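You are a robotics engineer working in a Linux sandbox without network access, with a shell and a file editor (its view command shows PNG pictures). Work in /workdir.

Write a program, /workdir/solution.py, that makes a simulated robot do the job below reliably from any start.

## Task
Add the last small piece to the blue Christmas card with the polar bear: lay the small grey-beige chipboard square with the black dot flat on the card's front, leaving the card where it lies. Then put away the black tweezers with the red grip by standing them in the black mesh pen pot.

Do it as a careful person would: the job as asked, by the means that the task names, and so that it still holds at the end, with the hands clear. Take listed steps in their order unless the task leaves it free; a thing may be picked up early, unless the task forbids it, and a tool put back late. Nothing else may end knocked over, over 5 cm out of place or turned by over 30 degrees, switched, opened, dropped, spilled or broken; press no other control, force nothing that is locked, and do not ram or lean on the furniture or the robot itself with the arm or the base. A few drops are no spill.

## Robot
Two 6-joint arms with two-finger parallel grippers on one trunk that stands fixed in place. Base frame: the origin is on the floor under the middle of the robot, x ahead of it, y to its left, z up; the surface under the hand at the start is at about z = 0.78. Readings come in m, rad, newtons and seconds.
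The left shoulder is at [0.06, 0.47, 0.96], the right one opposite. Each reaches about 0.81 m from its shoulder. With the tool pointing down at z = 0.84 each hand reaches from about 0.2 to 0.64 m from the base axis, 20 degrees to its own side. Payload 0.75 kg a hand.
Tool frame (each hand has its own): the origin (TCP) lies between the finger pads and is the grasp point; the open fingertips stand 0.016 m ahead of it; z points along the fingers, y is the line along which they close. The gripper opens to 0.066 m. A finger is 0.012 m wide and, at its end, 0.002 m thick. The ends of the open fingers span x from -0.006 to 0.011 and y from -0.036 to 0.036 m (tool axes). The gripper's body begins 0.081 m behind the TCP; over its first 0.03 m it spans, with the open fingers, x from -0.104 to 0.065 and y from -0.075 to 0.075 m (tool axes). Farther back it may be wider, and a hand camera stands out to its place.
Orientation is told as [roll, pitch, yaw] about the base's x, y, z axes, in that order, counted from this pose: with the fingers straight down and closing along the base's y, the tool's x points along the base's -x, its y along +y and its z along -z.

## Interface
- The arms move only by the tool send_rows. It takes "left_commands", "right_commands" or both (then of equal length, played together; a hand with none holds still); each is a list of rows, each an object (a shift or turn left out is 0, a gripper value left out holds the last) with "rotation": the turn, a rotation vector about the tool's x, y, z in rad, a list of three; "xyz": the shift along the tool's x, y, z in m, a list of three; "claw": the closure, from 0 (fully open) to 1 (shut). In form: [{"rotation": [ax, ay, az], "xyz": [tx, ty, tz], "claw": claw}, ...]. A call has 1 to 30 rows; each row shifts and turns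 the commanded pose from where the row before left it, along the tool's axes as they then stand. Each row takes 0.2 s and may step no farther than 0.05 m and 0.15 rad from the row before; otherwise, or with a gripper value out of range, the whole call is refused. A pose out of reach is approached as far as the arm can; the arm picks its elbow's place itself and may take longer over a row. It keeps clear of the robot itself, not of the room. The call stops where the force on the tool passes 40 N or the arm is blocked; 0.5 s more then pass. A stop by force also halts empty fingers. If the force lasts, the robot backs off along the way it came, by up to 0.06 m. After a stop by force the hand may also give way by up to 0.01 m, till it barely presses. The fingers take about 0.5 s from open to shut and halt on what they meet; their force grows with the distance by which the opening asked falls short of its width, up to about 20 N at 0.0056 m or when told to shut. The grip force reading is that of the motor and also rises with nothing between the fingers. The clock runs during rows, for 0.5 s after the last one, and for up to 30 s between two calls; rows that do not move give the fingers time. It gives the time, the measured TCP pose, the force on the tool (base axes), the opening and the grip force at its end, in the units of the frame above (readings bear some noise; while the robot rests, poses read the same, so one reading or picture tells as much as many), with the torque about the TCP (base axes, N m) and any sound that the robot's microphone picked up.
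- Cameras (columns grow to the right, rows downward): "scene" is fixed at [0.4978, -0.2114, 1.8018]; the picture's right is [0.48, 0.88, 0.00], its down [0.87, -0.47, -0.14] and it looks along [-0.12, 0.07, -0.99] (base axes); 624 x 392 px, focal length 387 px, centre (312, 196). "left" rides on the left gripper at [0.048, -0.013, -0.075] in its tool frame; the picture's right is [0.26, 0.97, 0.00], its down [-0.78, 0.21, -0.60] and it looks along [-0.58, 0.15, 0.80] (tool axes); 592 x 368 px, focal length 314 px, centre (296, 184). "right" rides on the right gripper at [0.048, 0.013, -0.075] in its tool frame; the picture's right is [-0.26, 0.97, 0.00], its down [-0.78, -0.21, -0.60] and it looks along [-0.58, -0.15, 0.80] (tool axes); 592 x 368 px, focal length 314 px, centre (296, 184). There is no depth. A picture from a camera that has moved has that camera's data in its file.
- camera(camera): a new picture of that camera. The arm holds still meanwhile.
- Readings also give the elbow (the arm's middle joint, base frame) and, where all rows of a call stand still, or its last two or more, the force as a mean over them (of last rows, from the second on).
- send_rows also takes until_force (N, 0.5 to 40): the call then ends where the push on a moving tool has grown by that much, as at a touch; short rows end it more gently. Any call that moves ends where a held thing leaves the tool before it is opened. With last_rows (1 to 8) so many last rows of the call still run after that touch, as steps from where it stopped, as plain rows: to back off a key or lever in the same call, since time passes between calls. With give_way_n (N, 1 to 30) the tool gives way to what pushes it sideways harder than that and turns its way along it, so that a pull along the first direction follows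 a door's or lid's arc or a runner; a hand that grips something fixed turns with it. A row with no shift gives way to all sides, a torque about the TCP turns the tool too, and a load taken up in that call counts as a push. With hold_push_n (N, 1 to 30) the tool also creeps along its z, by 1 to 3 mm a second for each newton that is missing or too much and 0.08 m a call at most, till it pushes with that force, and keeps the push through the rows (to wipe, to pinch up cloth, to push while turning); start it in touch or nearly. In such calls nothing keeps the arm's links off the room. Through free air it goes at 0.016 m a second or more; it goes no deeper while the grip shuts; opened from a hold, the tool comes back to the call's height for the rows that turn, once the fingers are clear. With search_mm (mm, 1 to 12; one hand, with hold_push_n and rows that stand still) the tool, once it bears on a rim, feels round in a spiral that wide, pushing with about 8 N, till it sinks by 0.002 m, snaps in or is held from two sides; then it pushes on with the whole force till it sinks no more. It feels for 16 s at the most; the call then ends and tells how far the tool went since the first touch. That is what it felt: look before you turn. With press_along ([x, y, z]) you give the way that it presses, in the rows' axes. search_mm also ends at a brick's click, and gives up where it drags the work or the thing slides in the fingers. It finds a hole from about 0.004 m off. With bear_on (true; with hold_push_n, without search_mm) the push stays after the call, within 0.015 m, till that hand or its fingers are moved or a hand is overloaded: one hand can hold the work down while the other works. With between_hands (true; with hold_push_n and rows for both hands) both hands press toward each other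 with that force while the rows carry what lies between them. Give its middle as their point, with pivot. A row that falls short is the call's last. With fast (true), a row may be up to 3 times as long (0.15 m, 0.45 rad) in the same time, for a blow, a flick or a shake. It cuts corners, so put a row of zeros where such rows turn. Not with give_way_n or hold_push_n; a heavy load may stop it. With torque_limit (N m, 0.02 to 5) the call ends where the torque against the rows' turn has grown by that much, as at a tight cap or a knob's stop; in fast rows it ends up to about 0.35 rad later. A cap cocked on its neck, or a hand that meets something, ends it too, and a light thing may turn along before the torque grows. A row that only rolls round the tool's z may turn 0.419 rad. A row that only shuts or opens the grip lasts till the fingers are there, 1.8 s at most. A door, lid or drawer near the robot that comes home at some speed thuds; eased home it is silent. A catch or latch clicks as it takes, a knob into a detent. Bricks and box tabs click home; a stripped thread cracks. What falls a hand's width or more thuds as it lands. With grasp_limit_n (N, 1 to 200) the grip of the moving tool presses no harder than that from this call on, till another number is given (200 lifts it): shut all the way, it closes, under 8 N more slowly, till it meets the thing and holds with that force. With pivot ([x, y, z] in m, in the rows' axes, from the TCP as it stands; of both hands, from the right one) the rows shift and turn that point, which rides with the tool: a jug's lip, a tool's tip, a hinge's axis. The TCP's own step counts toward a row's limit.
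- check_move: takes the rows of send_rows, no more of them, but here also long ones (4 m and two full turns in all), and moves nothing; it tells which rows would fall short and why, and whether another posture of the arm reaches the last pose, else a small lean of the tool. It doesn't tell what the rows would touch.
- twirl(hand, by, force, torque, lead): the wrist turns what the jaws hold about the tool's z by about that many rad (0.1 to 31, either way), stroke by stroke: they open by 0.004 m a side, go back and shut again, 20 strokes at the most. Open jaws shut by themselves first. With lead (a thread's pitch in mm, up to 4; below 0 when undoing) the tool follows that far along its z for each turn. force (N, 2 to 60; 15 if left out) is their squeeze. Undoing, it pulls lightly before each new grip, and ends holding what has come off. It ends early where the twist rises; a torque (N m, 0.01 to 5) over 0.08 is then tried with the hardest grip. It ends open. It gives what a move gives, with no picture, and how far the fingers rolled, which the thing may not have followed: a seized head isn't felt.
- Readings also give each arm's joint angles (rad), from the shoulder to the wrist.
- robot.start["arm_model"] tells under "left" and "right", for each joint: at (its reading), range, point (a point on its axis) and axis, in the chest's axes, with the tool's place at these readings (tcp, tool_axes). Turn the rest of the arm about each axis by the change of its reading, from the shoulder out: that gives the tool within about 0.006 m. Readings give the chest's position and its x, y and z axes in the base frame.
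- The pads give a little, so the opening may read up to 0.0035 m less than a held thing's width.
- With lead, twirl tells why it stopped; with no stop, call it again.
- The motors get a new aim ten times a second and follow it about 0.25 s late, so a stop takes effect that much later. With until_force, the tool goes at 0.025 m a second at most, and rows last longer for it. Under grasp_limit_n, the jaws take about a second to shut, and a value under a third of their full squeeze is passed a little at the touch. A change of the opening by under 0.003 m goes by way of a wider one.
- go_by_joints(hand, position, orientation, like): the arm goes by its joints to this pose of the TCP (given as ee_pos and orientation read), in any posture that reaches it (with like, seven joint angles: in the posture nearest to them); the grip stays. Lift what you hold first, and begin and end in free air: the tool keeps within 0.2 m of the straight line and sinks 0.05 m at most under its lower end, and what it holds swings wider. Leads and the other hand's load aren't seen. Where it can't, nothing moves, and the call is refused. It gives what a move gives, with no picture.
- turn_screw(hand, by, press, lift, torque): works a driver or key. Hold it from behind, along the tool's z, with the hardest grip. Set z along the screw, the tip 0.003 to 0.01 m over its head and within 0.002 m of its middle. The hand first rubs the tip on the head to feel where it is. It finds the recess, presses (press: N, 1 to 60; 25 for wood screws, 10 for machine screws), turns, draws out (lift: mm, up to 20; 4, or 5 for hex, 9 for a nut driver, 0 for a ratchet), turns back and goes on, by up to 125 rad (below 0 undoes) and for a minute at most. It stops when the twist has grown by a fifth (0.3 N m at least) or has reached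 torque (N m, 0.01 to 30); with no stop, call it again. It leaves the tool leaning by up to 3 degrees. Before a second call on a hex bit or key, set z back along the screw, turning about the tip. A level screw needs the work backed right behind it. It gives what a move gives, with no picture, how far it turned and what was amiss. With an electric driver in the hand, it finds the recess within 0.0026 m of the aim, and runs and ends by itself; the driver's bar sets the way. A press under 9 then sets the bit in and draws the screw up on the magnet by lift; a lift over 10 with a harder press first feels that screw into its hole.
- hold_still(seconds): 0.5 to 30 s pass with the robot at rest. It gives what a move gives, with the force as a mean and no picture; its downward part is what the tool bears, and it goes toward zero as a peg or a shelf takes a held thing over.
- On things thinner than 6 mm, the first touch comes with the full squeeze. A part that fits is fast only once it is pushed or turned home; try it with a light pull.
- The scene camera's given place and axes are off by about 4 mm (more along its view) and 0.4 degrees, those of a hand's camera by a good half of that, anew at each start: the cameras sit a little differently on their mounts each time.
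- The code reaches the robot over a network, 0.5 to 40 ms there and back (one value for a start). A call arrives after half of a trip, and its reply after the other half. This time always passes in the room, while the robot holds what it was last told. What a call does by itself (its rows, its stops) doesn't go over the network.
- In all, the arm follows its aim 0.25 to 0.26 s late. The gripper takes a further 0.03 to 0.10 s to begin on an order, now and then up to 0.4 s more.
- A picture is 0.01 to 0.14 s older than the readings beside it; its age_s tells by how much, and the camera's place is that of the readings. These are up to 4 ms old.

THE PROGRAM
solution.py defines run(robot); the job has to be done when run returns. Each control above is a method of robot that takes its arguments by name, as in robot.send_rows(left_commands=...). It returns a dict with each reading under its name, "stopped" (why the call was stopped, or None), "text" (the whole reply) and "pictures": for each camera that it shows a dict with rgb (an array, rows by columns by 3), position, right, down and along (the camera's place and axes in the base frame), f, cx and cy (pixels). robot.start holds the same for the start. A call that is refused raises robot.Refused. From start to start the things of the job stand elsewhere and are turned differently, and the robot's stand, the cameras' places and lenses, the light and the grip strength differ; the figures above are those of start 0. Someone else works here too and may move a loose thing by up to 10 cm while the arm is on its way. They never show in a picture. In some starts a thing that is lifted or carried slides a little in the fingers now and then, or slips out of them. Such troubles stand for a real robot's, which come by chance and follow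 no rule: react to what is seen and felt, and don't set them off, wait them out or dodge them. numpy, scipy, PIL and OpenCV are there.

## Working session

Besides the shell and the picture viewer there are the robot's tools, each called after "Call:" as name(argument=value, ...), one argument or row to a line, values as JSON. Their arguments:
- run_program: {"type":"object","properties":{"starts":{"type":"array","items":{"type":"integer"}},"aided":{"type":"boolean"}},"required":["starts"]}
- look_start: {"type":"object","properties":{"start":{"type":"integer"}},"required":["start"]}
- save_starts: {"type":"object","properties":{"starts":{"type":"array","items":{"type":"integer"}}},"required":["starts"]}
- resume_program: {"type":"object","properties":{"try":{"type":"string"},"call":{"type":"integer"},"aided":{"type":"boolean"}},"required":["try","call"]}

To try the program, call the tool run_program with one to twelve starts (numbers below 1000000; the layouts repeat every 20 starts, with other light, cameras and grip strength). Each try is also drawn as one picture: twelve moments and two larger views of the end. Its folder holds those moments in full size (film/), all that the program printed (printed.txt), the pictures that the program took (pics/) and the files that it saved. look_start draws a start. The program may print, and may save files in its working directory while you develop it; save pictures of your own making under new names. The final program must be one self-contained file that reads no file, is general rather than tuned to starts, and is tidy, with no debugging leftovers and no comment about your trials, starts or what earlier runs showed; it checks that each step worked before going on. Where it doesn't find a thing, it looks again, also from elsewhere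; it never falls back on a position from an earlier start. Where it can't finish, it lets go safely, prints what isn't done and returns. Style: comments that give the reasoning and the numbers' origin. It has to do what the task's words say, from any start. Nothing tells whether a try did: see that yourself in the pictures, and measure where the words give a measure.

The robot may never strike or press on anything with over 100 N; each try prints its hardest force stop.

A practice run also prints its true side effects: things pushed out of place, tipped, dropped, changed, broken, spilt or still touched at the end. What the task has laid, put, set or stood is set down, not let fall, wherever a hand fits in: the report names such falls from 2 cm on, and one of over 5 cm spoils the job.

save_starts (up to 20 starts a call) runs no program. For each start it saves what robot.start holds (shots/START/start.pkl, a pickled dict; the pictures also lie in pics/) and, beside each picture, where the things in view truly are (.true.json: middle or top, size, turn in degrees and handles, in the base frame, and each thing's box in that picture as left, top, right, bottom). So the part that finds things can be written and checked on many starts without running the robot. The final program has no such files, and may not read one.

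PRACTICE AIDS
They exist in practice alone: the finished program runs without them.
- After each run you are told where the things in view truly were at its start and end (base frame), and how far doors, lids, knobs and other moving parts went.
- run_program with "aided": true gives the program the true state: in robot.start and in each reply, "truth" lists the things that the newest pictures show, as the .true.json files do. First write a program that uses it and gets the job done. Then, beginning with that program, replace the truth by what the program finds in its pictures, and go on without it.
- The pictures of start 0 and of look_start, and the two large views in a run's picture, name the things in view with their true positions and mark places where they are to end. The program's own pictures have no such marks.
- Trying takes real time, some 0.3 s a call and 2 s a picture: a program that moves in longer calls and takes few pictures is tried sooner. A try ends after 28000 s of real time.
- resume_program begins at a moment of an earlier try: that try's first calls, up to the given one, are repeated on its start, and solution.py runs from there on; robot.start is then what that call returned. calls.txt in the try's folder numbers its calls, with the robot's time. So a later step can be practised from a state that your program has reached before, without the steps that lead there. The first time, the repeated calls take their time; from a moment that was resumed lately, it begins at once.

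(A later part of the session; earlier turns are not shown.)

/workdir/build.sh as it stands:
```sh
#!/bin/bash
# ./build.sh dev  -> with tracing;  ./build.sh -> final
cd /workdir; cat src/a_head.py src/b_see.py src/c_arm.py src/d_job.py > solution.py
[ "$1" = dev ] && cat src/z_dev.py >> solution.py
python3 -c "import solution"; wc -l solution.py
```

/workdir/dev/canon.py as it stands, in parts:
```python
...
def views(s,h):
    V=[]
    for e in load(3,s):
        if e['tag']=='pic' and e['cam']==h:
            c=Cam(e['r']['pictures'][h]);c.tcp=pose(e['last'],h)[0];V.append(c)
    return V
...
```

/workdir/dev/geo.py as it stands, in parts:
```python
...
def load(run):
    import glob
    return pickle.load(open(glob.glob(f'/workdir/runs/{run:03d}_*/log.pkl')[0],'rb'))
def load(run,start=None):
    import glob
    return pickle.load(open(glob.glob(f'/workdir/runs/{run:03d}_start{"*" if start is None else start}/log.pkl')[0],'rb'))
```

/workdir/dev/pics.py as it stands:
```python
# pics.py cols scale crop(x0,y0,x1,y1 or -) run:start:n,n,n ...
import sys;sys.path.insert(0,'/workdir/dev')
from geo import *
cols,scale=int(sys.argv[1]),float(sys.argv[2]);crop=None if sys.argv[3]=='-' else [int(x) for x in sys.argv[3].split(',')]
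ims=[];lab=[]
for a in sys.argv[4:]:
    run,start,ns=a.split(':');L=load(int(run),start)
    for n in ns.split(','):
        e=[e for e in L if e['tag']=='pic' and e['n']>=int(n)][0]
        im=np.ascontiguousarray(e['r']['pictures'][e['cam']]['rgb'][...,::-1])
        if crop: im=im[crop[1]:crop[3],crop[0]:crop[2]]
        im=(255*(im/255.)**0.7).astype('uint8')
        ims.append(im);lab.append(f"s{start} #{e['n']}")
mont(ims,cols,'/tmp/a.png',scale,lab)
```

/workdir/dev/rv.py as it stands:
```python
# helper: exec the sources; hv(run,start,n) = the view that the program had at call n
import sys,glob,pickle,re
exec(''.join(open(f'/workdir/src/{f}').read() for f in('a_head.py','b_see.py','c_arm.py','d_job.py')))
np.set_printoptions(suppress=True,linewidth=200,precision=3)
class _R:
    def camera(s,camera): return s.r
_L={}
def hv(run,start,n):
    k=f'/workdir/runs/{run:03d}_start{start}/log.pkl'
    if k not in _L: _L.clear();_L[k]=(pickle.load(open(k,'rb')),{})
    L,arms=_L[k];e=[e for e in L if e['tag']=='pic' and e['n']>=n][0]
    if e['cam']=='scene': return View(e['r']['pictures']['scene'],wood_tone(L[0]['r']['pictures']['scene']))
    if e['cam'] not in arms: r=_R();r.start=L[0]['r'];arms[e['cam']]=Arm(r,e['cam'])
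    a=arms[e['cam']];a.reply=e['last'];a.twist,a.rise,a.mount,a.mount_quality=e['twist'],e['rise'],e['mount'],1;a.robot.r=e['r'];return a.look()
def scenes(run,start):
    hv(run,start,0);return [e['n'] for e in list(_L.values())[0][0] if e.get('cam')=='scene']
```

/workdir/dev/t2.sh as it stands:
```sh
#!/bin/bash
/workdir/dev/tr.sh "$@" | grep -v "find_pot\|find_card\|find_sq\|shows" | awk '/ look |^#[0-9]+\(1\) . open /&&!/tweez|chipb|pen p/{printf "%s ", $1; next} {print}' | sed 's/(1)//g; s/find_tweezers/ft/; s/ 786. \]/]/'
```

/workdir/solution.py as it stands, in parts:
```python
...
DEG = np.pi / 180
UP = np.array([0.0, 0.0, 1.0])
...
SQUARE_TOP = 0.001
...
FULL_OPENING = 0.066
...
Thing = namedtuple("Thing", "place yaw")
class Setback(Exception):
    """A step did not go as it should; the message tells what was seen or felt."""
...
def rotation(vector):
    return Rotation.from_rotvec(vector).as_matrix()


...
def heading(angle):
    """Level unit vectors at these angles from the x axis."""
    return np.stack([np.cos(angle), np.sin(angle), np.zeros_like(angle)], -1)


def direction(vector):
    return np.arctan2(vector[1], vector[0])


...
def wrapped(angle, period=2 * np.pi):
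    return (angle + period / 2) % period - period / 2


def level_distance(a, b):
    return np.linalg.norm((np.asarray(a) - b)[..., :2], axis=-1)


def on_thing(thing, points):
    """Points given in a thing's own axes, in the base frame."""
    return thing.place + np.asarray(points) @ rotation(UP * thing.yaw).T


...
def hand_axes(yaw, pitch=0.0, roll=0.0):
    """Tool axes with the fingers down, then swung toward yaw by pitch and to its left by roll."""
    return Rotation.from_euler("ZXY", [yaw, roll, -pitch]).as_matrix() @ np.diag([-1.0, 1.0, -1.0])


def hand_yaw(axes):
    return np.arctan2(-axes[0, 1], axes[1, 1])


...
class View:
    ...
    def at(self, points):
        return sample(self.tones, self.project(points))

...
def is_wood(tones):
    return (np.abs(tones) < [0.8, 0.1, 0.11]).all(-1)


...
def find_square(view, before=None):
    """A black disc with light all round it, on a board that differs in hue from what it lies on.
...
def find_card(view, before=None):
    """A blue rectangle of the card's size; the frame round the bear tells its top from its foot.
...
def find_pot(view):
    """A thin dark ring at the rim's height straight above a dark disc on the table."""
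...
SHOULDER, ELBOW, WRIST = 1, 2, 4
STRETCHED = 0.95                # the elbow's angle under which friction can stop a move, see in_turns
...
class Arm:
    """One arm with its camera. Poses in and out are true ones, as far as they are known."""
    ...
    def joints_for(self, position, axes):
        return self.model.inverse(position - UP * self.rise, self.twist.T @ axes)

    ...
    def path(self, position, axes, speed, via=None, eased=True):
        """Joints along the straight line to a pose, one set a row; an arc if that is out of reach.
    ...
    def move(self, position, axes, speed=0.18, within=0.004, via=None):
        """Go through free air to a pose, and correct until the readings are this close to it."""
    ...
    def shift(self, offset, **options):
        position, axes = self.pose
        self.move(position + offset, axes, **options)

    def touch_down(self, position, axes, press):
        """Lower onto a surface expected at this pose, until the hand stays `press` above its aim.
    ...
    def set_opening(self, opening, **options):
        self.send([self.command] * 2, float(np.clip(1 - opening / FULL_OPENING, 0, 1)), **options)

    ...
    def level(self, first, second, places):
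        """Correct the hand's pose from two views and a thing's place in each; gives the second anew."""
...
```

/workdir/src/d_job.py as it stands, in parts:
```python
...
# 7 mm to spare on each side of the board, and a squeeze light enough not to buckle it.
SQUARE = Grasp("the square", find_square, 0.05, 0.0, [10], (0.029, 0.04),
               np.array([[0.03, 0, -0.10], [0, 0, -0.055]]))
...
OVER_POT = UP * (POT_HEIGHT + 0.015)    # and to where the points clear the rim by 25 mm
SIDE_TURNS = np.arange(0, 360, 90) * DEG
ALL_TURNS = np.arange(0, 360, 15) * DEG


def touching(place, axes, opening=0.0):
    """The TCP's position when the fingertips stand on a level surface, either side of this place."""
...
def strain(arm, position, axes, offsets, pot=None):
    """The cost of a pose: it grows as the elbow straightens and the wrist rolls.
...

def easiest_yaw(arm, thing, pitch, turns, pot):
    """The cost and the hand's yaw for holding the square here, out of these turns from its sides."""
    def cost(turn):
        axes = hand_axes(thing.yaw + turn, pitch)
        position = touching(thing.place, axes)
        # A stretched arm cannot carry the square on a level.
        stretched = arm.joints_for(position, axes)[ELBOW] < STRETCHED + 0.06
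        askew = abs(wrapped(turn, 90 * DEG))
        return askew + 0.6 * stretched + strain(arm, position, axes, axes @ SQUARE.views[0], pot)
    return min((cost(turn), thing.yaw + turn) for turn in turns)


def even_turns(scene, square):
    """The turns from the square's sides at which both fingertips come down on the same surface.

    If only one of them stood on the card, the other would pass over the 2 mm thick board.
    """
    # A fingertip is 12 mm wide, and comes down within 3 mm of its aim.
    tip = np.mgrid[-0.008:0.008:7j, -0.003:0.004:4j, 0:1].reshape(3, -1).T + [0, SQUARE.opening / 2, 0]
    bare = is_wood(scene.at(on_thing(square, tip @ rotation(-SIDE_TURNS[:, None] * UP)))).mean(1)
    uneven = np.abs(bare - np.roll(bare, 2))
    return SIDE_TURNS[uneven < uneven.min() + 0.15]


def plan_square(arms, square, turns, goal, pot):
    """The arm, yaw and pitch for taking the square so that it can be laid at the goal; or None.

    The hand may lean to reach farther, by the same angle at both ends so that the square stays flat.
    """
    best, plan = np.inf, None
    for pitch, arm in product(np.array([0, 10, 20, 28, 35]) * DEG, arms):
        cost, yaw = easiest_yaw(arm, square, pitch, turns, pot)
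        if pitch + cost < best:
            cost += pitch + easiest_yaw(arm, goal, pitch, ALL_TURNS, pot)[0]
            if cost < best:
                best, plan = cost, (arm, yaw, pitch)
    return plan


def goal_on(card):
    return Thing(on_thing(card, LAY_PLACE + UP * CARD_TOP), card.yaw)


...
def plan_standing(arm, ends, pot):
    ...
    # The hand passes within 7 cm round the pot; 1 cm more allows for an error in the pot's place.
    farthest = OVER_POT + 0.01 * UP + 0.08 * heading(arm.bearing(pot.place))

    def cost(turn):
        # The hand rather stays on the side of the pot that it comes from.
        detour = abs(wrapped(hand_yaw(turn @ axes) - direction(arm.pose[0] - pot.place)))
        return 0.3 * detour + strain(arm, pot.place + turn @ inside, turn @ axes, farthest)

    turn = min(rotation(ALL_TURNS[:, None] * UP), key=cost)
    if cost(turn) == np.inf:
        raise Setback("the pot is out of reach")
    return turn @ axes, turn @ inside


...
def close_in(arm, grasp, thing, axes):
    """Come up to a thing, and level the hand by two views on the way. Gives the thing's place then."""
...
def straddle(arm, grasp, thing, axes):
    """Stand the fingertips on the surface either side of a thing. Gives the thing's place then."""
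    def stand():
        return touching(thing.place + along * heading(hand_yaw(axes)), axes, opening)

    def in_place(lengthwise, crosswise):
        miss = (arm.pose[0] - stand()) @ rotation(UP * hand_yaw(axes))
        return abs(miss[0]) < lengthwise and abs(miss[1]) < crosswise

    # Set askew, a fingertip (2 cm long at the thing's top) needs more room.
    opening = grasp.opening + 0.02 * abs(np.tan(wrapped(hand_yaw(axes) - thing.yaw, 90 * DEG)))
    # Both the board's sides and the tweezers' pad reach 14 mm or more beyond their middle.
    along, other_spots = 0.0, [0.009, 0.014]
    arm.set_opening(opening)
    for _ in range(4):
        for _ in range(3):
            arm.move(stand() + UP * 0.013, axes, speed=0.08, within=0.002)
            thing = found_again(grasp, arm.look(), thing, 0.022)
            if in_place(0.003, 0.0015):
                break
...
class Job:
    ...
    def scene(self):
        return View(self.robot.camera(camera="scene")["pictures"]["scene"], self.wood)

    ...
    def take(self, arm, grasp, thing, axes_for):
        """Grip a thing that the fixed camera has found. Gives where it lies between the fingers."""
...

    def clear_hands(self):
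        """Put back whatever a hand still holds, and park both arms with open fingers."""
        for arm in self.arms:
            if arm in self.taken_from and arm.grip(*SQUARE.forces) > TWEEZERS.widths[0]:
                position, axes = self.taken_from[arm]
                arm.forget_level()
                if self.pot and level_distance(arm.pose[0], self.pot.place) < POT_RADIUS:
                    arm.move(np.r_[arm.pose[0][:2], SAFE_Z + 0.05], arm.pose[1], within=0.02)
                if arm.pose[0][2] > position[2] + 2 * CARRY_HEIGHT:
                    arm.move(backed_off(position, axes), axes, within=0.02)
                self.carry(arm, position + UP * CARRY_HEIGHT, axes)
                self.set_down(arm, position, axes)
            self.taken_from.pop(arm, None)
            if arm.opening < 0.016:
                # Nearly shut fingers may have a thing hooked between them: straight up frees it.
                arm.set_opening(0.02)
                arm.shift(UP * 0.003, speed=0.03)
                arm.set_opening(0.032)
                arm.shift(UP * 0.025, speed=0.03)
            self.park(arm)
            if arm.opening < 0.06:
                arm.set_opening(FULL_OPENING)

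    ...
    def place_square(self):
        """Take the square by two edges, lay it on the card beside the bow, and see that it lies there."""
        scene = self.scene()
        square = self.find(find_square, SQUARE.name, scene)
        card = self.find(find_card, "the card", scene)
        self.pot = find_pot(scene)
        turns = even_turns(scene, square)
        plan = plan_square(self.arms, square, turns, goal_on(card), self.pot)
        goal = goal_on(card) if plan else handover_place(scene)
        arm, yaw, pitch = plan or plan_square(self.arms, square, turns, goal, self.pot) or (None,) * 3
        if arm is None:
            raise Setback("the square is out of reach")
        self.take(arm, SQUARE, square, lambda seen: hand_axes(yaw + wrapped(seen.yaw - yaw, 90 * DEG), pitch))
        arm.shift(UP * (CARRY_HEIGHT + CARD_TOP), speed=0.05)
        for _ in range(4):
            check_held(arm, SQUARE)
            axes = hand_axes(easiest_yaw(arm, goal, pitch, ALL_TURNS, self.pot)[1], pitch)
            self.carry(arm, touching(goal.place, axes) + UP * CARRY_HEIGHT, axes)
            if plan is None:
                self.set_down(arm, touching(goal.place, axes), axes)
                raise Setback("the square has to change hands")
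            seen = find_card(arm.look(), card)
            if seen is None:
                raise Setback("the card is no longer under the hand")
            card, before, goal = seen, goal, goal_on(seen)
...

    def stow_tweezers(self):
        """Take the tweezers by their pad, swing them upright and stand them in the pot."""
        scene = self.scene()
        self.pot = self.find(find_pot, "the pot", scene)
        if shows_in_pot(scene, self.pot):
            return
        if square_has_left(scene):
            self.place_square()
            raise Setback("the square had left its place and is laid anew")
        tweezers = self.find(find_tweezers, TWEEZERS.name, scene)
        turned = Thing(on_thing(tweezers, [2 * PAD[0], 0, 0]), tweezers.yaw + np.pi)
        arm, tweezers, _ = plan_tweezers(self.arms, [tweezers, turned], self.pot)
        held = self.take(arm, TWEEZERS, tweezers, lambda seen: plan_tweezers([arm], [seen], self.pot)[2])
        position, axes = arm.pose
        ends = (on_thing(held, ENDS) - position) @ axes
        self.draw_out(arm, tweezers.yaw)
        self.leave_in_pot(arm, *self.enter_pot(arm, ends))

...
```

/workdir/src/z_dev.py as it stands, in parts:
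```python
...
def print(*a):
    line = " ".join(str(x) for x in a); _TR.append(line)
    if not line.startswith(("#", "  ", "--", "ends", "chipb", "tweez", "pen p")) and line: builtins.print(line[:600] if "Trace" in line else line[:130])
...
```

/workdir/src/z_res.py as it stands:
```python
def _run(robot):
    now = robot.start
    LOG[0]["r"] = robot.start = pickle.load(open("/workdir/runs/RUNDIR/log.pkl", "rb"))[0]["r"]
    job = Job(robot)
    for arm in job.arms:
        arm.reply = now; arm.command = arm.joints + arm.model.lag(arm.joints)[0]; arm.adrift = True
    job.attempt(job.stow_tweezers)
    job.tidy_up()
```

View /tmp/a.png

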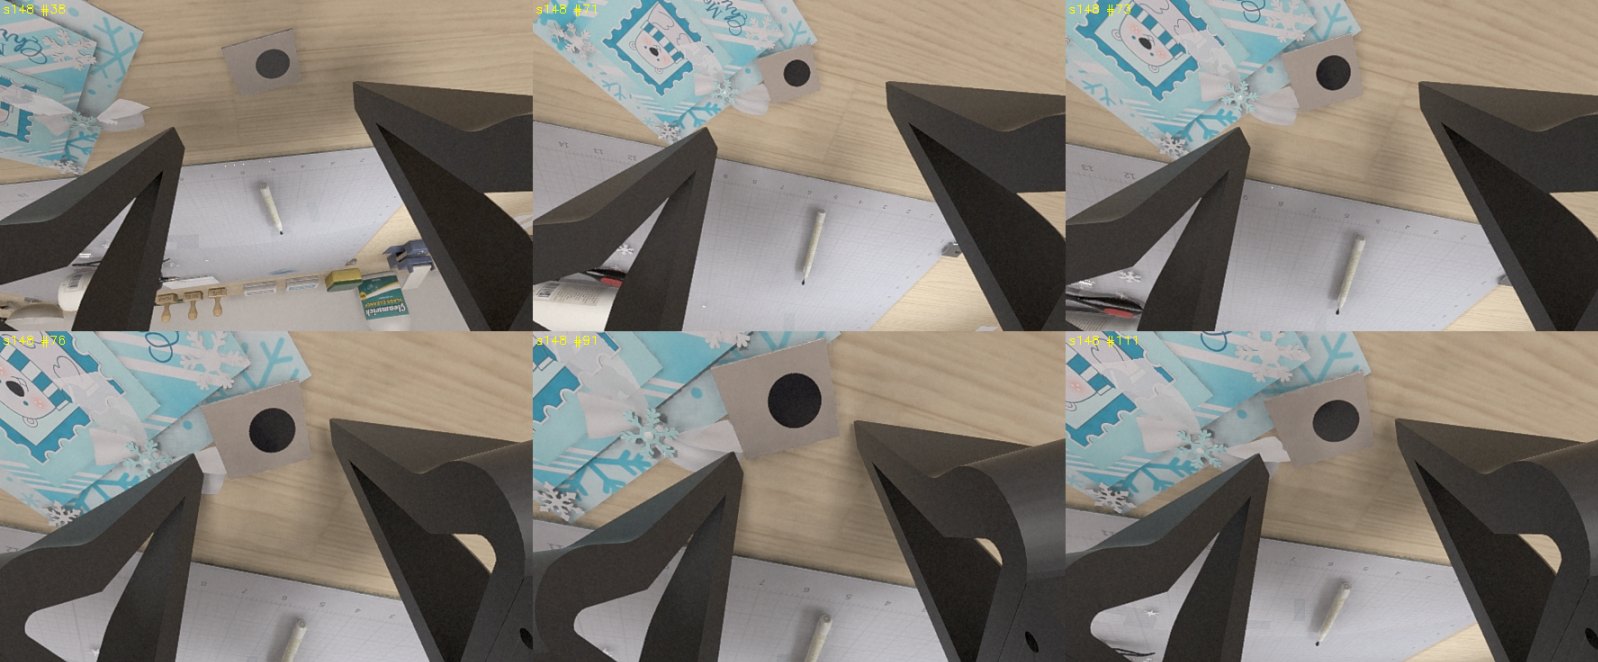

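```bash
cd /workdir && cat > dev/sqslips.py <<'EOF'
import sys,glob,pickle,numpy as np
tot=0
for d in sorted(glob.glob('/workdir/runs/0[1-9]*')):
    try: L=pickle.load(open(d+'/log.pkl','rb'))
    except Exception: continue
    last={};out=[];
    if 'truth' not in L[0]['r']: continue
    tot+=1
    for e in L:
        for t in e['r'].get('truth',[]): last[t['name']]=t
        kw=e.get('kw',{})
        if e['tag']!='send_rows': continue
        side='left' if 'left_commands' in kw else 'right'
        p=np.array(e['r'][side+'_ee_pos'])
        if 'chipboard square' not in last or 'card front' not in last: continue
        s=last['chipboard square'];c=last['card front']
        near=np.linalg.norm(p[:2]-s['centre'][:2])<0.04
        if e['r'].get('stopped') and 'left the tool' in e['r']['stopped'] and near:
            x=np.array(c['centre'])-c['pivot']; x[2]=0; ax=np.array(c['axis']); x-=ax*(x@ax); x/=np.linalg.norm(x); y=np.cross([0,0,1],x)
            o=np.array(s['centre'])-c['centre']
            out.append(f"SLIP#{e['n']}({o@x*1e3:.0f},{o@y*1e3:.0f}) z{s['centre'][2]} t{s['tilt']}")
        elif kw.get('grasp_limit_n')==10 and near and p[2]<0.812 and out:
            w=f"g{e['r'][side+'_width']*1e3:.0f}"
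            if out[-1]!=w or e['n']>n0+2: out.append(w)
            n0=e['n']
    if out: print(d[-12:],' '.join(out))
print(tot)
EOF
python3 dev/sqslips.py; python3 - <<'EOF'
import json
for t in json.load(open('/workdir/shots/0/pics/000_scene.true.json')) if True else []:
    print(t)
EOF
```

```text
s/011_start0 SLIP#20(-8,36) z0.784 t7 g36
s/011_start1 SLIP#18(1,17) z0.785 t0 g35
s/012_start1 SLIP#19(87,110) z0.781 t0 g35
/012_start27 SLIP#22(-138,-51) z0.781 t0 g32
/013_start26 SLIP#19(30,-14) z0.785 t3 g0 g32
/013_start35 SLIP#44(-102,47) z0.781 t0 g35
/014_start46 SLIP#22(157,-83) z0.781 t0 g32
/014_start51 SLIP#22(20,128) z0.781 t0 g32
/014_start52 SLIP#19(-46,98) z0.781 t0 g32
/014_start58 SLIP#17(-209,-60) z0.781 t0 g35 SLIP#43(-209,-61) z0.781 t0 g35
/014_start59 SLIP#18(121,72) z0.781 t0 g32
/015_start67 SLIP#22(-87,-23) z0.781 t0 g0 g35
029_start120 SLIP#46(-3,117) z0.781 t0 g35
030_start124 SLIP#19(69,125) z0.781 t0 g36
030_start129 SLIP#18(-37,93) z0.781 t0 g0 g35
030_start130 SLIP#18(-73,-87) z0.781 t0 g8 g0 g35
030_start134 SLIP#18(-27,-186) z0.781 t0 g35
038_start148 SLIP#21(87,-111) z0.781 t0 g35 SLIP#57(45,-61) z0.783 t7 g0 g0 g0 g0 g0
038_start150 SLIP#18(-51,-54) z0.784 t7 g35
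038_start152 SLIP#19(-71,175) z0.781 t0 g36 SLIP#46(-50,120) z0.781 t0 g8 g0 g36
038_start154 SLIP#20(-11,-74) z0.783 t8 g0 g0 g0 g0 g0 g0 g0 g0
038_start155 SLIP#18(-110,52) z0.781 t0 g35
117
time_s
things
```

```bash
cd /workdir && cp -r src src_bak8 && python3 - <<'EOF'
import sys
sys.path.insert(0,'/workdir/dev'); from sub import sub
old=open('src/d_job.py').read()
i=old.index('def even_turns'); j=old.index('def plan_square')
sub('d_job.py',[(old[i:j],'''def footing(scene, square):
    """The turns from the square's sides at which both fingertips come down on the same surface.

    If only one of them stood on the card, the other would pass over the 2 mm thick board.
    Also gives the direction in which the most bare wood lies.
    """
    # A fingertip is 12 mm wide, and comes down within 3 mm of its aim.
    tip = np.mgrid[-0.008:0.008:7j, -0.003:0.004:4j, 0:1].reshape(3, -1).T + [0, SQUARE.opening / 2, 0]
    tips = on_thing(square, tip @ rotation(-SIDE_TURNS[:, None] * UP))
    wood = is_wood(scene.at(tips))
    # It stands on the highest thing under it, so on the table only if nearly all of that is wood.
    low = np.clip(2 * wood.mean(1) - 0.8, 0, 1)
    even = low * np.roll(low, 2) + (1 - low) * np.roll(1 - low, 2)
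    return SIDE_TURNS[even > max(even.max() - 0.1, 0.6)], direction((tips - square.place)[wood].sum(0))


'''),
('''        turns = even_turns(scene, square)
''','''        turns, outward = footing(scene, square)
        if len(turns) == 0:
            self.slide(square, 0.04 * heading(outward))
            raise Setback("the square lay across an edge and is drawn clear of it")
'''),
('''    def clear_hands(self):''','''    def slide(self, square, way):
        """Draw the square this way over the table, with both fingertips on its leading half."""
        plan = plan_square(self.arms, square, SIDE_TURNS, Thing(square.place + way, square.yaw), self.pot)
        if plan is None:
            raise Setback("the square is out of reach")
        arm, axes = plan[0], hand_axes(*plan[1:])
        spot = touching(close_in(arm, SQUARE, square, axes).place + way / 5 + UP * 2 * SQUARE_TOP, axes)
        arm.set_opening(0.006)
        arm.move(spot + UP * 0.013, axes, speed=0.08, within=0.002)
        spot += UP * arm.touch_down(spot, axes, 0.003)
        # Aiming 4 mm under the board's top presses on it with about 3 N.
        arm.move(spot + way - UP * 0.005, axes, speed=0.04, within=0.01, via=spot - UP * 0.004)
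        arm.shift(UP * 0.015, speed=0.05)

    def clear_hands(self):''')])
EOF
./build.sh dev; sed -e s/RUNDIR/038_start148/ -e s/stow_tweezers/place_square/ src/z_res.py >> solution.py
cat > dev/tfoot.py <<'EOF'
exec(open('/workdir/dev/rv.py').read())
import os
for d in sorted(glob.glob('/workdir/runs/0[1-9]*')):
    m=re.search(r'(\d+)_start(\d+)$',d)
    if not m or not os.path.exists(d+'/log.pkl'): continue
    run,start=int(m[1]),int(m[2])
    if run<14: continue
    try: ss=scenes(run,start)
    except Exception as e: continue
    o=[]
    for n in ss:
        v=hv(run,start,n); s=find_square(v)
        if s is None: o.append(f'{n}:none'); continue
        t,a=footing(v,s)
        if len(t)<4: o.append(f'{n}:{(t/DEG).round()} {a/DEG:.0f}')
    if o: print(run,start,*o)
EOF
python3 dev/tfoot.py
```

```text
1443 solution.py
15 67 33:[  0. 180.] 62
18 90 3:[ 90. 270.] 12 60:[ 90. 270.] 13 61:[ 90. 270.] 16
19 109 30:[ 90. 270.] 76 59:[ 90. 270.] 73
29 112 3:[ 90. 270.] 81
29 123 34:none 65:none
31 136 66:none 160:none 161:none 253:[ 90. 270.] 46
38 136 34:none 64:none 65:none
38 148 68:[] 73 103:[] 76 125:[] 75 147:[] 72 170:[] 71 193:[] 71
38 150 30:[] 104
38 154 31:[] 67 69:[ 90. 270.] 58 92:[ 90. 270.] 56 114:[ 90. 270.] 49 136:[ 90. 270.] 50 158:[ 90. 270.] 52 180:[ 90. 270.] 55 202:[ 90. 270.] 52
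38 157 71:none
```

Call:
resume_program(
  try="038_start148",
  call=67,
  aided=true,
)

```text
start 148: the program ran to its end; ended at 486 s after 204 calls; force stops 0; side effects: card was pushed out of place; picture: runs/039_start148/film.png
truly, at the start (base frame, m): chipboard square middle [0.402, 0.107, 0.781], turned 41.0 degrees; tweezers middle [0.688, -0.189, 0.791], turned -99.0 degrees; pen pot middle [0.449, -0.304, 0.829], turned -33.0 degrees; card front middle [0.401, -0.133, 0.782], turned to -0.0 degrees (shut 0.0, open 172.0); ribbon bow middle [0.422, -0.11, 0.786], turned to -0.0 degrees (shut -4.0, open 60.0); ribbon bow middle [0.432, -0.081, 0.783], turned to -4.5 degrees (shut -9.0, open 60.0); pointed paper snowflake middle [0.608, -0.33, 0.786], turned -82.0 degrees; wax pick middle [0.587, 0.013, 0.79], turned 99.0 degrees; pick cap middle [0.641, -0.229, 0.791], turned 69.0 degrees; feathery paper snowflake middle [0.637, -0.182, 0.786], turned -72.0 degrees; pointed paper snowflake middle [0.661, -0.228, 0.786], turned -70.0 degrees; tweezer grip middle [0.686, -0.196, 0.796], turned to -0.0 degrees (shut 0.0, open 4.0)
truly, at the end (base frame, m): chipboard square middle [0.403, -0.034, 0.786], turned 57.0 degrees; tweezers middle [0.688, -0.189, 0.791], turned -99.0 degrees; pen pot middle [0.449, -0.304, 0.829], turned -33.0 degrees; card offcut middle [0.525, 0.618, 0.784], turned -91.0 degrees; scrap tray middle [0.525, 0.63, 0.792], turned -90.0 degrees; card offcut middle [0.525, 0.642, 0.784], turned -87.0 degrees; card offcut middle [0.525, 0.666, 0.784], turned -83.0 degrees
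truly, parts that move: card front turns from 0 (shut) to 172 (open) degrees: -0 at the start, -0 to -0 on the way, -0 at the end; ribbon bow turns from -4 (shut) to 60 (open) degrees: -0 at the start, -0 to 0.1 on the way, 0.1 at the end; ribbon bow turns from -9 (shut) to 60 (open) degrees: -4.5 at the start, -5.6 to -4.5 on the way, -5.6 at the end; tweezer grip turns from 0 (shut) to 4 (open) degrees: -0 at the start, -0 to -0 on the way, -0 at the end; sequin box lid turns from 0 (shut) to 150 (open) degrees: -0 at the start, -0 to -0 on the way, -0 at the end; ribbon bow turns from -9 (shut) to 60 (open) degrees: -8.8 at the start, -8.8 to -8.8 on the way, -8.8 at the end; ribbon bow turns from -4 (shut) to 60 (open) degrees: 0.2 at the start, 0.2 to 0.2 on the way, 0.2 at the end; ribbon bow turns from -9 (shut) to 60 (open) degrees: -6.6 at the start, -6.6 to -6.6 on the way, -6.6 at the end
Setback: the square lay across an edge and is drawn clear of it
Setback: the square lay across an edge and is drawn clear of it
Setback: the square lay across an edge and is drawn clear of it
Setback: the square lay across an edge and is drawn clear of it
Setback: the square lay across an edge and is drawn clear of it
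Setback: stopped in row 7 (right hand): the held thing left the tool; the commanded pose is now the measured one
Setback: the fingers are 0 mm apart and do not hold the square
Setback: the fingers are 0 mm apart and do not hold the square
```

```bash
cd /workdir && cut -c1-250 runs/039_start148/trace.txt | sed -n 1,48p; python3 dev/pics.py 3 0.9 - 39:148:5,22,38,55
```

```text
chipboar[0.405, -0.057, 0.783] y30.0 t7 tweezers[0.688, -0.189, 0.791] y-99.0 t2 pen pot[0.449, -0.304, 0.829] y-33.0 t0
    find_square [413.4 -51.6 780. ] y27.8
    find_card [ 408. -128.  780.] y140.0
    find_pot [ 458. -298.  780.] y0.0
#2(1) t132.5 r move to [ 0.3682 -0.0754  0.93  ] err [2.8 0.9 0.5] deg [ 0.3  0.2 -0.2] F [-10.7, -16.2, -4.5] w65.9/0.1  card fro[0.401, -0.133, 0.782] yNone tNone
#3(1) t133.8 r move to [ 0.3743 -0.0722  0.891 ] err [-0.8 -1.  -0.3] deg [-0.2 -0.   0.1] F [1.2, 2.5, 5.5] w65.9/0.2  
#4(1) t133.8 r look  w65.9/0.2  
    find_square [405.2 -66.2 780. ] y29.2
#5(1) t135.4 r move to [ 0.3991 -0.0694  0.8519] err [-0.6 -0.8 -0.9] deg [-0.3 -0.1  0.2] F [-12.5, -14.4, 1.9] w65.9/0.0  
#6(1) t135.4 r look  w65.9/0.0  
    find_square [406.6 -64.2 780. ] y29.3
#6(0) t135.4 r level twist [ 1.  -1.4  2.5] rise -1.4 w65.9/0.0  
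    find_square [407.4 -62.8 780. ] y32.0
#7(1) t141.5 r set_opening  w7.0/0.1  
#8(1) t143.4 r move to [ 0.4121 -0.0539  0.8127] err [-1.2 -0.9 -0.4] deg [-0.1  0.1 -0. ] F [-12.9, -16.6, 2.3] w7.0/0.1  
#11(3) t147.6 r touch_down to [ 0.4121 -0.0539  0.7997] err [ 1.6  2.8 -1. ] deg [ 0.6 -0.3 -0. ] F [-6.0, -8.5, 0.6] w7.0/0.3  chipboar[0.407, -0.054, 0.783] y29.0 t6 card fro[0.401, -0.131, 0.782] yNone tNone
#12(1) t151.8 r move to [ 0.424  -0.0157  0.7937] err [ 0.3 -0.2  1.5] deg [-0.2  0.1  0. ] F [-15.4, -21.7, 1.7] w7.0/0.0  chipboar[0.41, -0.054, 0.783] y37.0 t6 card fro[0.402, -0.129, 0.782] yNone tNone
#13(1) t153.1 r move to [ 0.4243 -0.0159  0.8102] err [0.3 0.5 0.3] deg [ 0.1 -0.1 -0.2] F [0.2, 0.4, -9.5] w7.0/0.1  
Setback: the square lay across an edge and is drawn clear of it
#14(1) t154.2 r set_opening  w20.2/0.1  
#15(1) t155.4 r move to [ 0.4247 -0.015   0.8142] err [ 0.3  0.1 -0.4] deg [-0.2  0.  -0. ] F [-2.1, -2.2, -8.8] w20.2/0.0  
#16(1) t156.5 r set_opening  w32.3/0.0  
#17(1) t158.6 r move to [ 0.4251 -0.0148  0.8396] err [-0.3  1.1  1. ] deg [0.1 0.1 0.3] F [3.3, 4.7, -6.9] w32.3/0.2  
#18(1) t160.3 r move to [ 0.411 -0.021  0.93 ] err [ 0.1  1.4 -0.8] deg [ 0.1 -0.1 -0.1] F [-0.9, -2.7, -8.8] w32.3/0.2  
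#19(1) t166.5 r move to [ 0.2499 -0.5201  1.1   ] err [-1.5  1.2  0.3] deg [ 0.2 -0.6  0.2] F [2.4, 1.3, -8.8] w32.3/0.1  
#20(1) t168.4 r set_opening  w65.9/0.0  
    find_square [417.9 -47.3 780. ] y34.6
    find_card [ 408. -124.  780.] y140.0
    find_pot [ 458. -298.  780.] y0.0
#22(1) t175.7 r move to [ 0.353 -0.092  0.93 ] err [ 0.1 -2.1 -2.9] deg [-0.7  0.4 -0.2] F [-8.3, -12.2, -0.3] w65.9/0.1  
#23(1) t177.0 r move to [ 0.3672 -0.0822  0.8826] err [-0.8  0.  -0.8] deg [-0.2 -0.   0.1] F [-7.9, -8.9, 1.2] w65.9/0.1  
#24(1) t177.0 r look  w65.9/0.1  
    find_square [409.9 -64.1 780. ] y35.6
#25(1) t178.6 r move to [ 0.3952 -0.0743  0.8505] err [-0.5 -0.7 -1. ] deg [-0.3 -0.   0. ] F [-10.8, -12.0, 3.4] w65.9/0.2  
#26(1) t178.6 r look  w65.9/0.2  
    find_square [411.4 -61.7 780. ] y35.6
#26(0) t178.6 r level twist [ 0.7 -1.8  3.4] rise 0.7 w65.9/0.2  
    find_square [413.7 -59.2 780. ] y39.3
#27(1) t183.8 r set_opening  w5.8/0.0  
#28(1) t185.9 r move to [ 0.4158 -0.0509  0.8139] err [-1.5 -0.1 -0.9] deg [ 0.1  0.4 -0.3] F [-12.2, -14.8, 2.3] w5.8/0.0  
#30(2) t188.8 r touch_down to [ 0.4158 -0.0509  0.8009] err [ 0.9  2.6 -0.6] deg [ 0.8 -0.1  0.1] F [-3.7, -5.0, 0.3] w5.8/0.1  
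#31(1) t192.3 r move to [ 0.4231 -0.0115  0.7953] err [ 1.2 -1.   1.9] deg [-0.1 -0.2  0. ] F [-12.4, -19.6, 4.7] w5.8/0.0  chipboar[0.412, -0.054, 0.783] y44.0 t6 card fro[0.403, -0.128, 0.782] yNone tNone
#32(1) t193.6 r move to [ 0.4243 -0.0125  0.8122] err [-0.1  1.3 -0.2] deg [ 0.2 -0.1  0.3] F [3.7, 4.4, -9.1] w5.8/0.2  
Setback: the square lay across an edge and is drawn clear of it
#33(1) t194.8 r set_opening  w19.8/0.1  
#34(1) t195.9 r move to [ 0.4237 -0.0112  0.8155] err [-0.6 -0.5 -1.3] deg [-0.2  0.2 -0. ] F [-2.3, -2.8, -9.2] w19.8/0.0  
#35(1) t197.0 r set_opening  w31.7/0.1  
#36(1) t198.9 r move to [ 0.4236 -0.0113  0.8402] err [ 0.7 -0.2  0.2] deg [-0.1 -0.1 -0.2] F [-1.2, -2.4, -8.4] w31.7/0.1  
```

View /tmp/a.png

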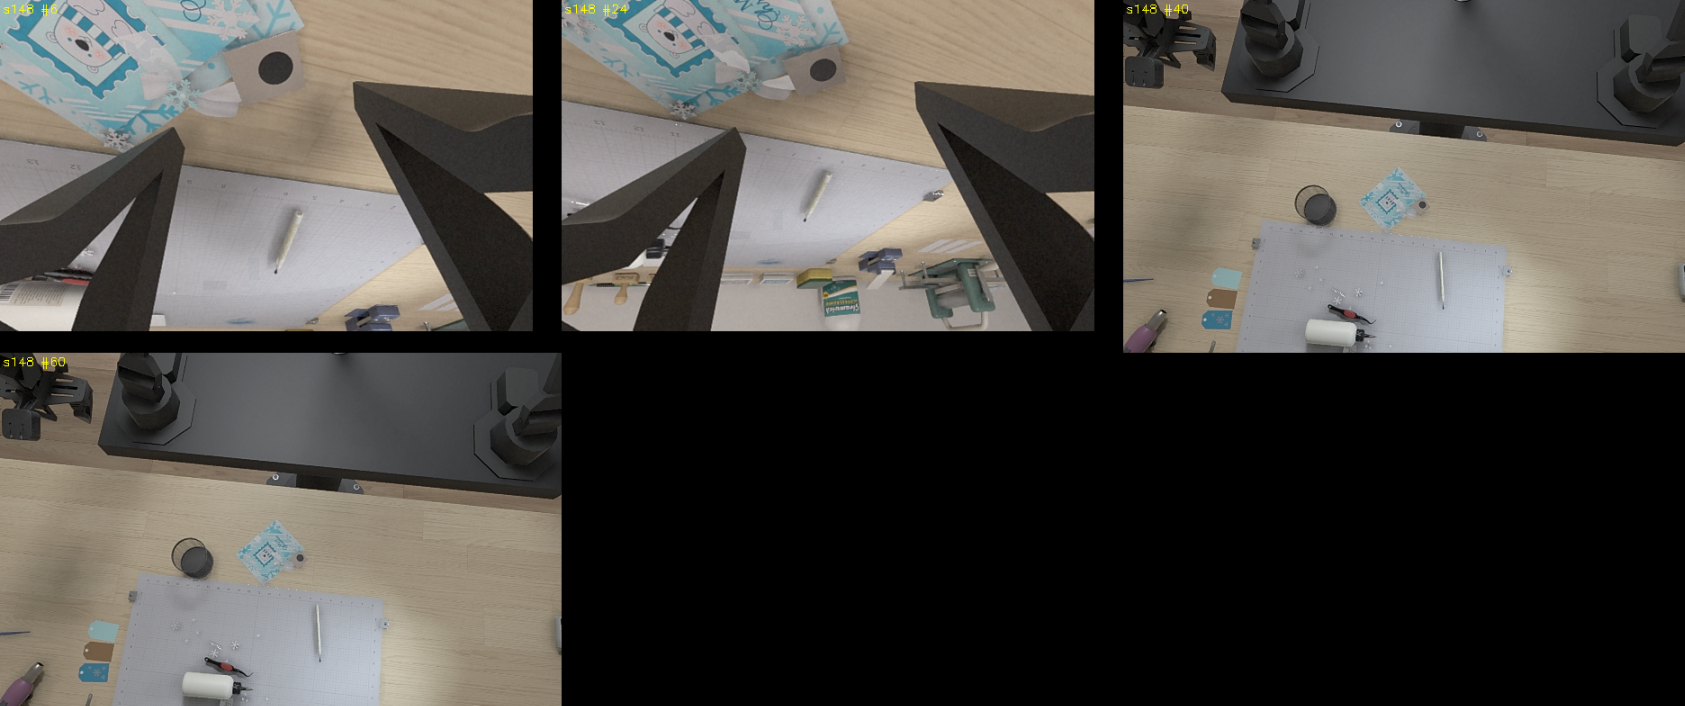

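```bash
cd /workdir && cp src_bak8/d_job.py src/d_job.py && python3 - <<'EOF'
import sys
sys.path.insert(0,'/workdir/dev'); from sub import sub
old=open('src/d_job.py').read()
i=old.index('def easiest_yaw'); j=old.index('def goal_on')
sub('d_job.py',[(old[i:j],'''def opening_for(grasp, skew):
    """Set askew to a thing's sides, a fingertip (2 cm long at the thing's top) needs more room."""
    return min(grasp.opening + 0.02 * abs(np.tan(wrapped(skew, 90 * DEG))), FULL_OPENING - 0.004)


def easiest_yaw(arm, thing, pitch, pot, costs=ASKEW):
    """The cost and the hand's yaw for holding the square here, given each turn's own cost."""
    def cost(turn):
        axes = hand_axes(thing.yaw + turn, pitch)
        position = touching(thing.place, axes)
        # A stretched arm cannot carry the square on a level.
        stretched = arm.joints_for(position, axes)[ELBOW] < STRETCHED + 0.06
        return 0.6 * stretched + strain(arm, position, axes, axes @ SQUARE.views[0], pot)
    return min((own + cost(turn), thing.yaw + turn) for turn, own in zip(TURNS, costs))


def grip_costs(scene, square):
    """The cost of gripping the square at each turn from its sides.

    Where it lies across the card's edge, it is better taken askew, even by two corners, than with
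    only one fingertip standing on the card: the other would pass over the 2 mm thick board.
    """
    # A fingertip is 12 mm wide, and comes down within 3 mm of its aim.
    tip = np.mgrid[-0.008:0.008:7j, -0.003:0.004:4j, 0:1].reshape(3, -1).T
    tips = [on_thing(Thing(square.place, square.yaw + turn), tip + [0, opening_for(SQUARE, turn) / 2, 0])
            for turn in TURNS]
    on_wood = is_wood(scene.at(np.array(tips))).mean(1)
    return 2 * ASKEW + 4 * np.abs(on_wood - np.roll(on_wood, len(TURNS) // 2))


def plan_square(arms, square, costs, goal, pot):
    """The arm, yaw and pitch for taking the square so that it can be laid at the goal; or None.

    The hand may lean to reach farther, by the same angle at both ends so that the square stays flat.
    """
    best, plan = np.inf, None
    for pitch, arm in product(np.array([0, 10, 20, 28, 35]) * DEG, arms):
        cost, yaw = easiest_yaw(arm, square, pitch, pot, costs)
        if pitch + cost < best:
            cost += pitch + easiest_yaw(arm, goal, pitch, pot)[0]
            if cost < best:
                best, plan = cost, (arm, yaw, pitch)
    return plan


'''),
('''SIDE_TURNS = np.arange(0, 360, 90) * DEG
ALL_TURNS = np.arange(0, 360, 15) * DEG
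''','''TURNS = np.arange(0, 360, 15) * DEG
ASKEW = np.abs(wrapped(TURNS, 90 * DEG))
'''),
('rotation(ALL_TURNS[:, None]','rotation(TURNS[:, None]'),
('[10], (0.029, 0.04),','[10], (0.029, 0.052),'),
('''    # Set askew, a fingertip (2 cm long at the thing's top) needs more room.
    opening = grasp.opening + 0.02 * abs(np.tan(wrapped(hand_yaw(axes) - thing.yaw, 90 * DEG)))
''','''    opening = opening_for(grasp, hand_yaw(axes) - thing.yaw)
'''),
('''        turns = even_turns(scene, square)
        plan = plan_square(self.arms, square, turns,''','''        costs = grip_costs(scene, square)
        plan = plan_square(self.arms, square, costs,'''),
('plan or plan_square(self.arms, square, turns,','plan or plan_square(self.arms, square, costs,'),
('''        self.take(arm, SQUARE, square, lambda seen: hand_axes(yaw + wrapped(seen.yaw - yaw, 90 * DEG), pitch))
''','''        self.take(arm, SQUARE, square,
                  lambda seen: hand_axes(yaw + wrapped(seen.yaw - square.yaw, 90 * DEG), pitch))
'''),
('easiest_yaw(arm, goal, pitch, ALL_TURNS, self.pot)','easiest_yaw(arm, goal, pitch, self.pot)'),
])
EOF
./build.sh dev; sed -e s/RUNDIR/038_start148/ -e s/stow_tweezers/place_square/ src/z_res.py >> solution.py
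cat > dev/tfoot.py <<'EOF'
exec(open('/workdir/dev/rv.py').read())
import os,time
from multiprocessing import Pool
def one(d):
    m=re.search(r'(\d+)_start(\d+)$',d)
    if not m or not os.path.exists(d+'/log.pkl'): return
    run,start=int(m[1]),int(m[2])
    if run<14 or run>38: return
    try: ss=scenes(run,start)
    except Exception as e: return
    r=_R(); r.start=list(_L.values())[0][0][0]['r']; arms=[Arm(r,'left'),Arm(r,'right')]
    o=[]
    for n in ss:
        v=hv(run,start,n); s=find_square(v); c=find_card(v)
        if s is None or c is None or level_distance(s.place,goal_on(c).place)<0.012: continue
        k=grip_costs(v,s); t0=time.time(); p=plan_square(arms,s,k,goal_on(c),find_pot(v))
        if p is None: o.append(f'{n}:noplan'); continue
        turn=(p[1]-s.yaw)/DEG
        if k[::6].max()>0.4 or abs(wrapped(turn,90))>1: o.append(f'{n}:{k[:12].round(1)} turn {turn:.0f} pitch {p[2]/DEG:.0f} {time.time()-t0:.1f}s\n')
    if o: print(run,start,*o,end='',flush=True)
with Pool(6) as p: p.map(one,sorted(glob.glob('/workdir/runs/0[1-9]*')),1)
EOF
python3 dev/tfoot.py
```

```text
1428 solution.py
15 67 33:[0.  0.5 2.3 4.6 5.  4.5 4.  4.5 5.  5.6 3.8 1.2] turn 180 pitch 28 2.9s
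15 68 3:[0.  0.5 1.  1.6 1.  0.5 0.  0.5 1.  1.6 1.  0.5] turn 15 pitch 35 4.0s
16 68 3:[0.  0.5 1.  1.6 1.  0.5 0.  0.5 1.  1.6 1.  0.5] turn 15 pitch 35 2.3s
18 90 3:[1.  0.5 1.  1.6 1.  0.5 0.  0.5 1.  1.6 1.  1. ] turn 270 pitch 0 2.3s
 60:[1.1 0.5 1.  1.6 1.  0.5 0.  0.5 1.  1.6 1.  1.1] turn 270 pitch 0 2.8s
 61:[0.7 0.5 1.  1.6 1.  0.5 0.  0.5 1.  1.6 1.  1. ] turn 270 pitch 0 2.3s
19 109 30:[4.  4.5 5.  4.1 2.  0.5 0.  0.5 2.5 4.7 5.  4.5] turn 90 pitch 10 2.5s
 59:[4.  4.5 5.  5.1 3.  0.7 0.  0.5 2.8 5.1 5.  4.5] turn 90 pitch 10 2.4s
19 108 3:[0.  0.5 1.  1.6 1.  0.5 0.  0.5 1.  1.6 1.  0.5] turn 15 pitch 35 2.1s
 28:[0.  0.5 1.  1.6 1.  0.5 0.  0.5 1.  1.6 1.  0.5] turn 15 pitch 35 3.1s
 55:[0.  0.5 1.  1.6 1.  0.5 0.  0.5 1.  1.6 1.  0.5] turn 15 pitch 35 2.9s
29 112 3:[1.1 0.5 1.  1.6 1.  0.5 0.  0.5 1.  1.6 1.  1. ] turn 90 pitch 10 2.7s
Still running in the background as job /tmp/bash_jobs.1000/d74ba9eda500 (pid 12820).
```

Call:
resume_program(
  try="038_start148",
  call=67,
  aided=true,
)

```text
start 148: the program ran to its end; ended at 170 s after 33 calls; force stops 0; side effects: none; picture: runs/040_start148/film.png
truly, at the start (base frame, m): chipboard square middle [0.402, 0.107, 0.781], turned 41.0 degrees; tweezers middle [0.688, -0.189, 0.791], turned -99.0 degrees; pen pot middle [0.449, -0.304, 0.829], turned -33.0 degrees; card front middle [0.401, -0.133, 0.782], turned to -0.0 degrees (shut 0.0, open 172.0); ribbon bow middle [0.422, -0.11, 0.786], turned to -0.0 degrees (shut -4.0, open 60.0); ribbon bow middle [0.432, -0.081, 0.783], turned to -4.5 degrees (shut -9.0, open 60.0); pointed paper snowflake middle [0.608, -0.33, 0.786], turned -82.0 degrees; wax pick middle [0.587, 0.013, 0.79], turned 99.0 degrees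; pick cap middle [0.641, -0.229, 0.791], turned 69.0 degrees; feathery paper snowflake middle [0.637, -0.182, 0.786], turned -72.0 degrees; pointed paper snowflake middle [0.661, -0.228, 0.786], turned -70.0 degrees; tweezer grip middle [0.686, -0.196, 0.796], turned to -0.0 degrees (shut 0.0, open 4.0)
truly, at the end (base frame, m): chipboard square middle [0.4, -0.162, 0.785], turned 0.0 degrees; tweezers middle [0.688, -0.189, 0.791], turned -99.0 degrees; pen pot middle [0.449, -0.304, 0.829], turned -33.0 degrees; card offcut middle [0.525, 0.594, 0.784], turned -95.0 degrees; card offcut middle [0.525, 0.618, 0.784], turned -91.0 degrees; scrap tray middle [0.525, 0.63, 0.792], turned -90.0 degrees; card offcut middle [0.525, 0.642, 0.784], turned -87.0 degrees; card offcut middle [0.525, 0.666, 0.784], turned -83.0 degrees
truly, parts that move: card front turns from 0 (shut) to 172 (open) degrees: -0 at the start, -0 to -0 on the way, -0 at the end; ribbon bow turns from -4 (shut) to 60 (open) degrees: -0 at the start, -0 to -0 on the way, -0 at the end; ribbon bow turns from -9 (shut) to 60 (open) degrees: -4.5 at the start, -4.5 to -4.5 on the way, -4.5 at the end; tweezer grip turns from 0 (shut) to 4 (open) degrees: -0 at the start, -0 to -0 on the way, -0 at the end; sequin box lid turns from 0 (shut) to 150 (open) degrees: -0 at the start, -0 to -0 on the way, -0 at the end; ribbon bow turns from -9 (shut) to 60 (open) degrees: -9 at the start, -9 to -9 on the way, -9 at the end; ribbon bow turns from -4 (shut) to 60 (open) degrees: 0.2 at the start, 0.2 to 0.2 on the way, 0.2 at the end; ribbon bow turns from -9 (shut) to 60 (open) degrees: -9 at the start, -9 to -9 on the way, -9 at the end
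```

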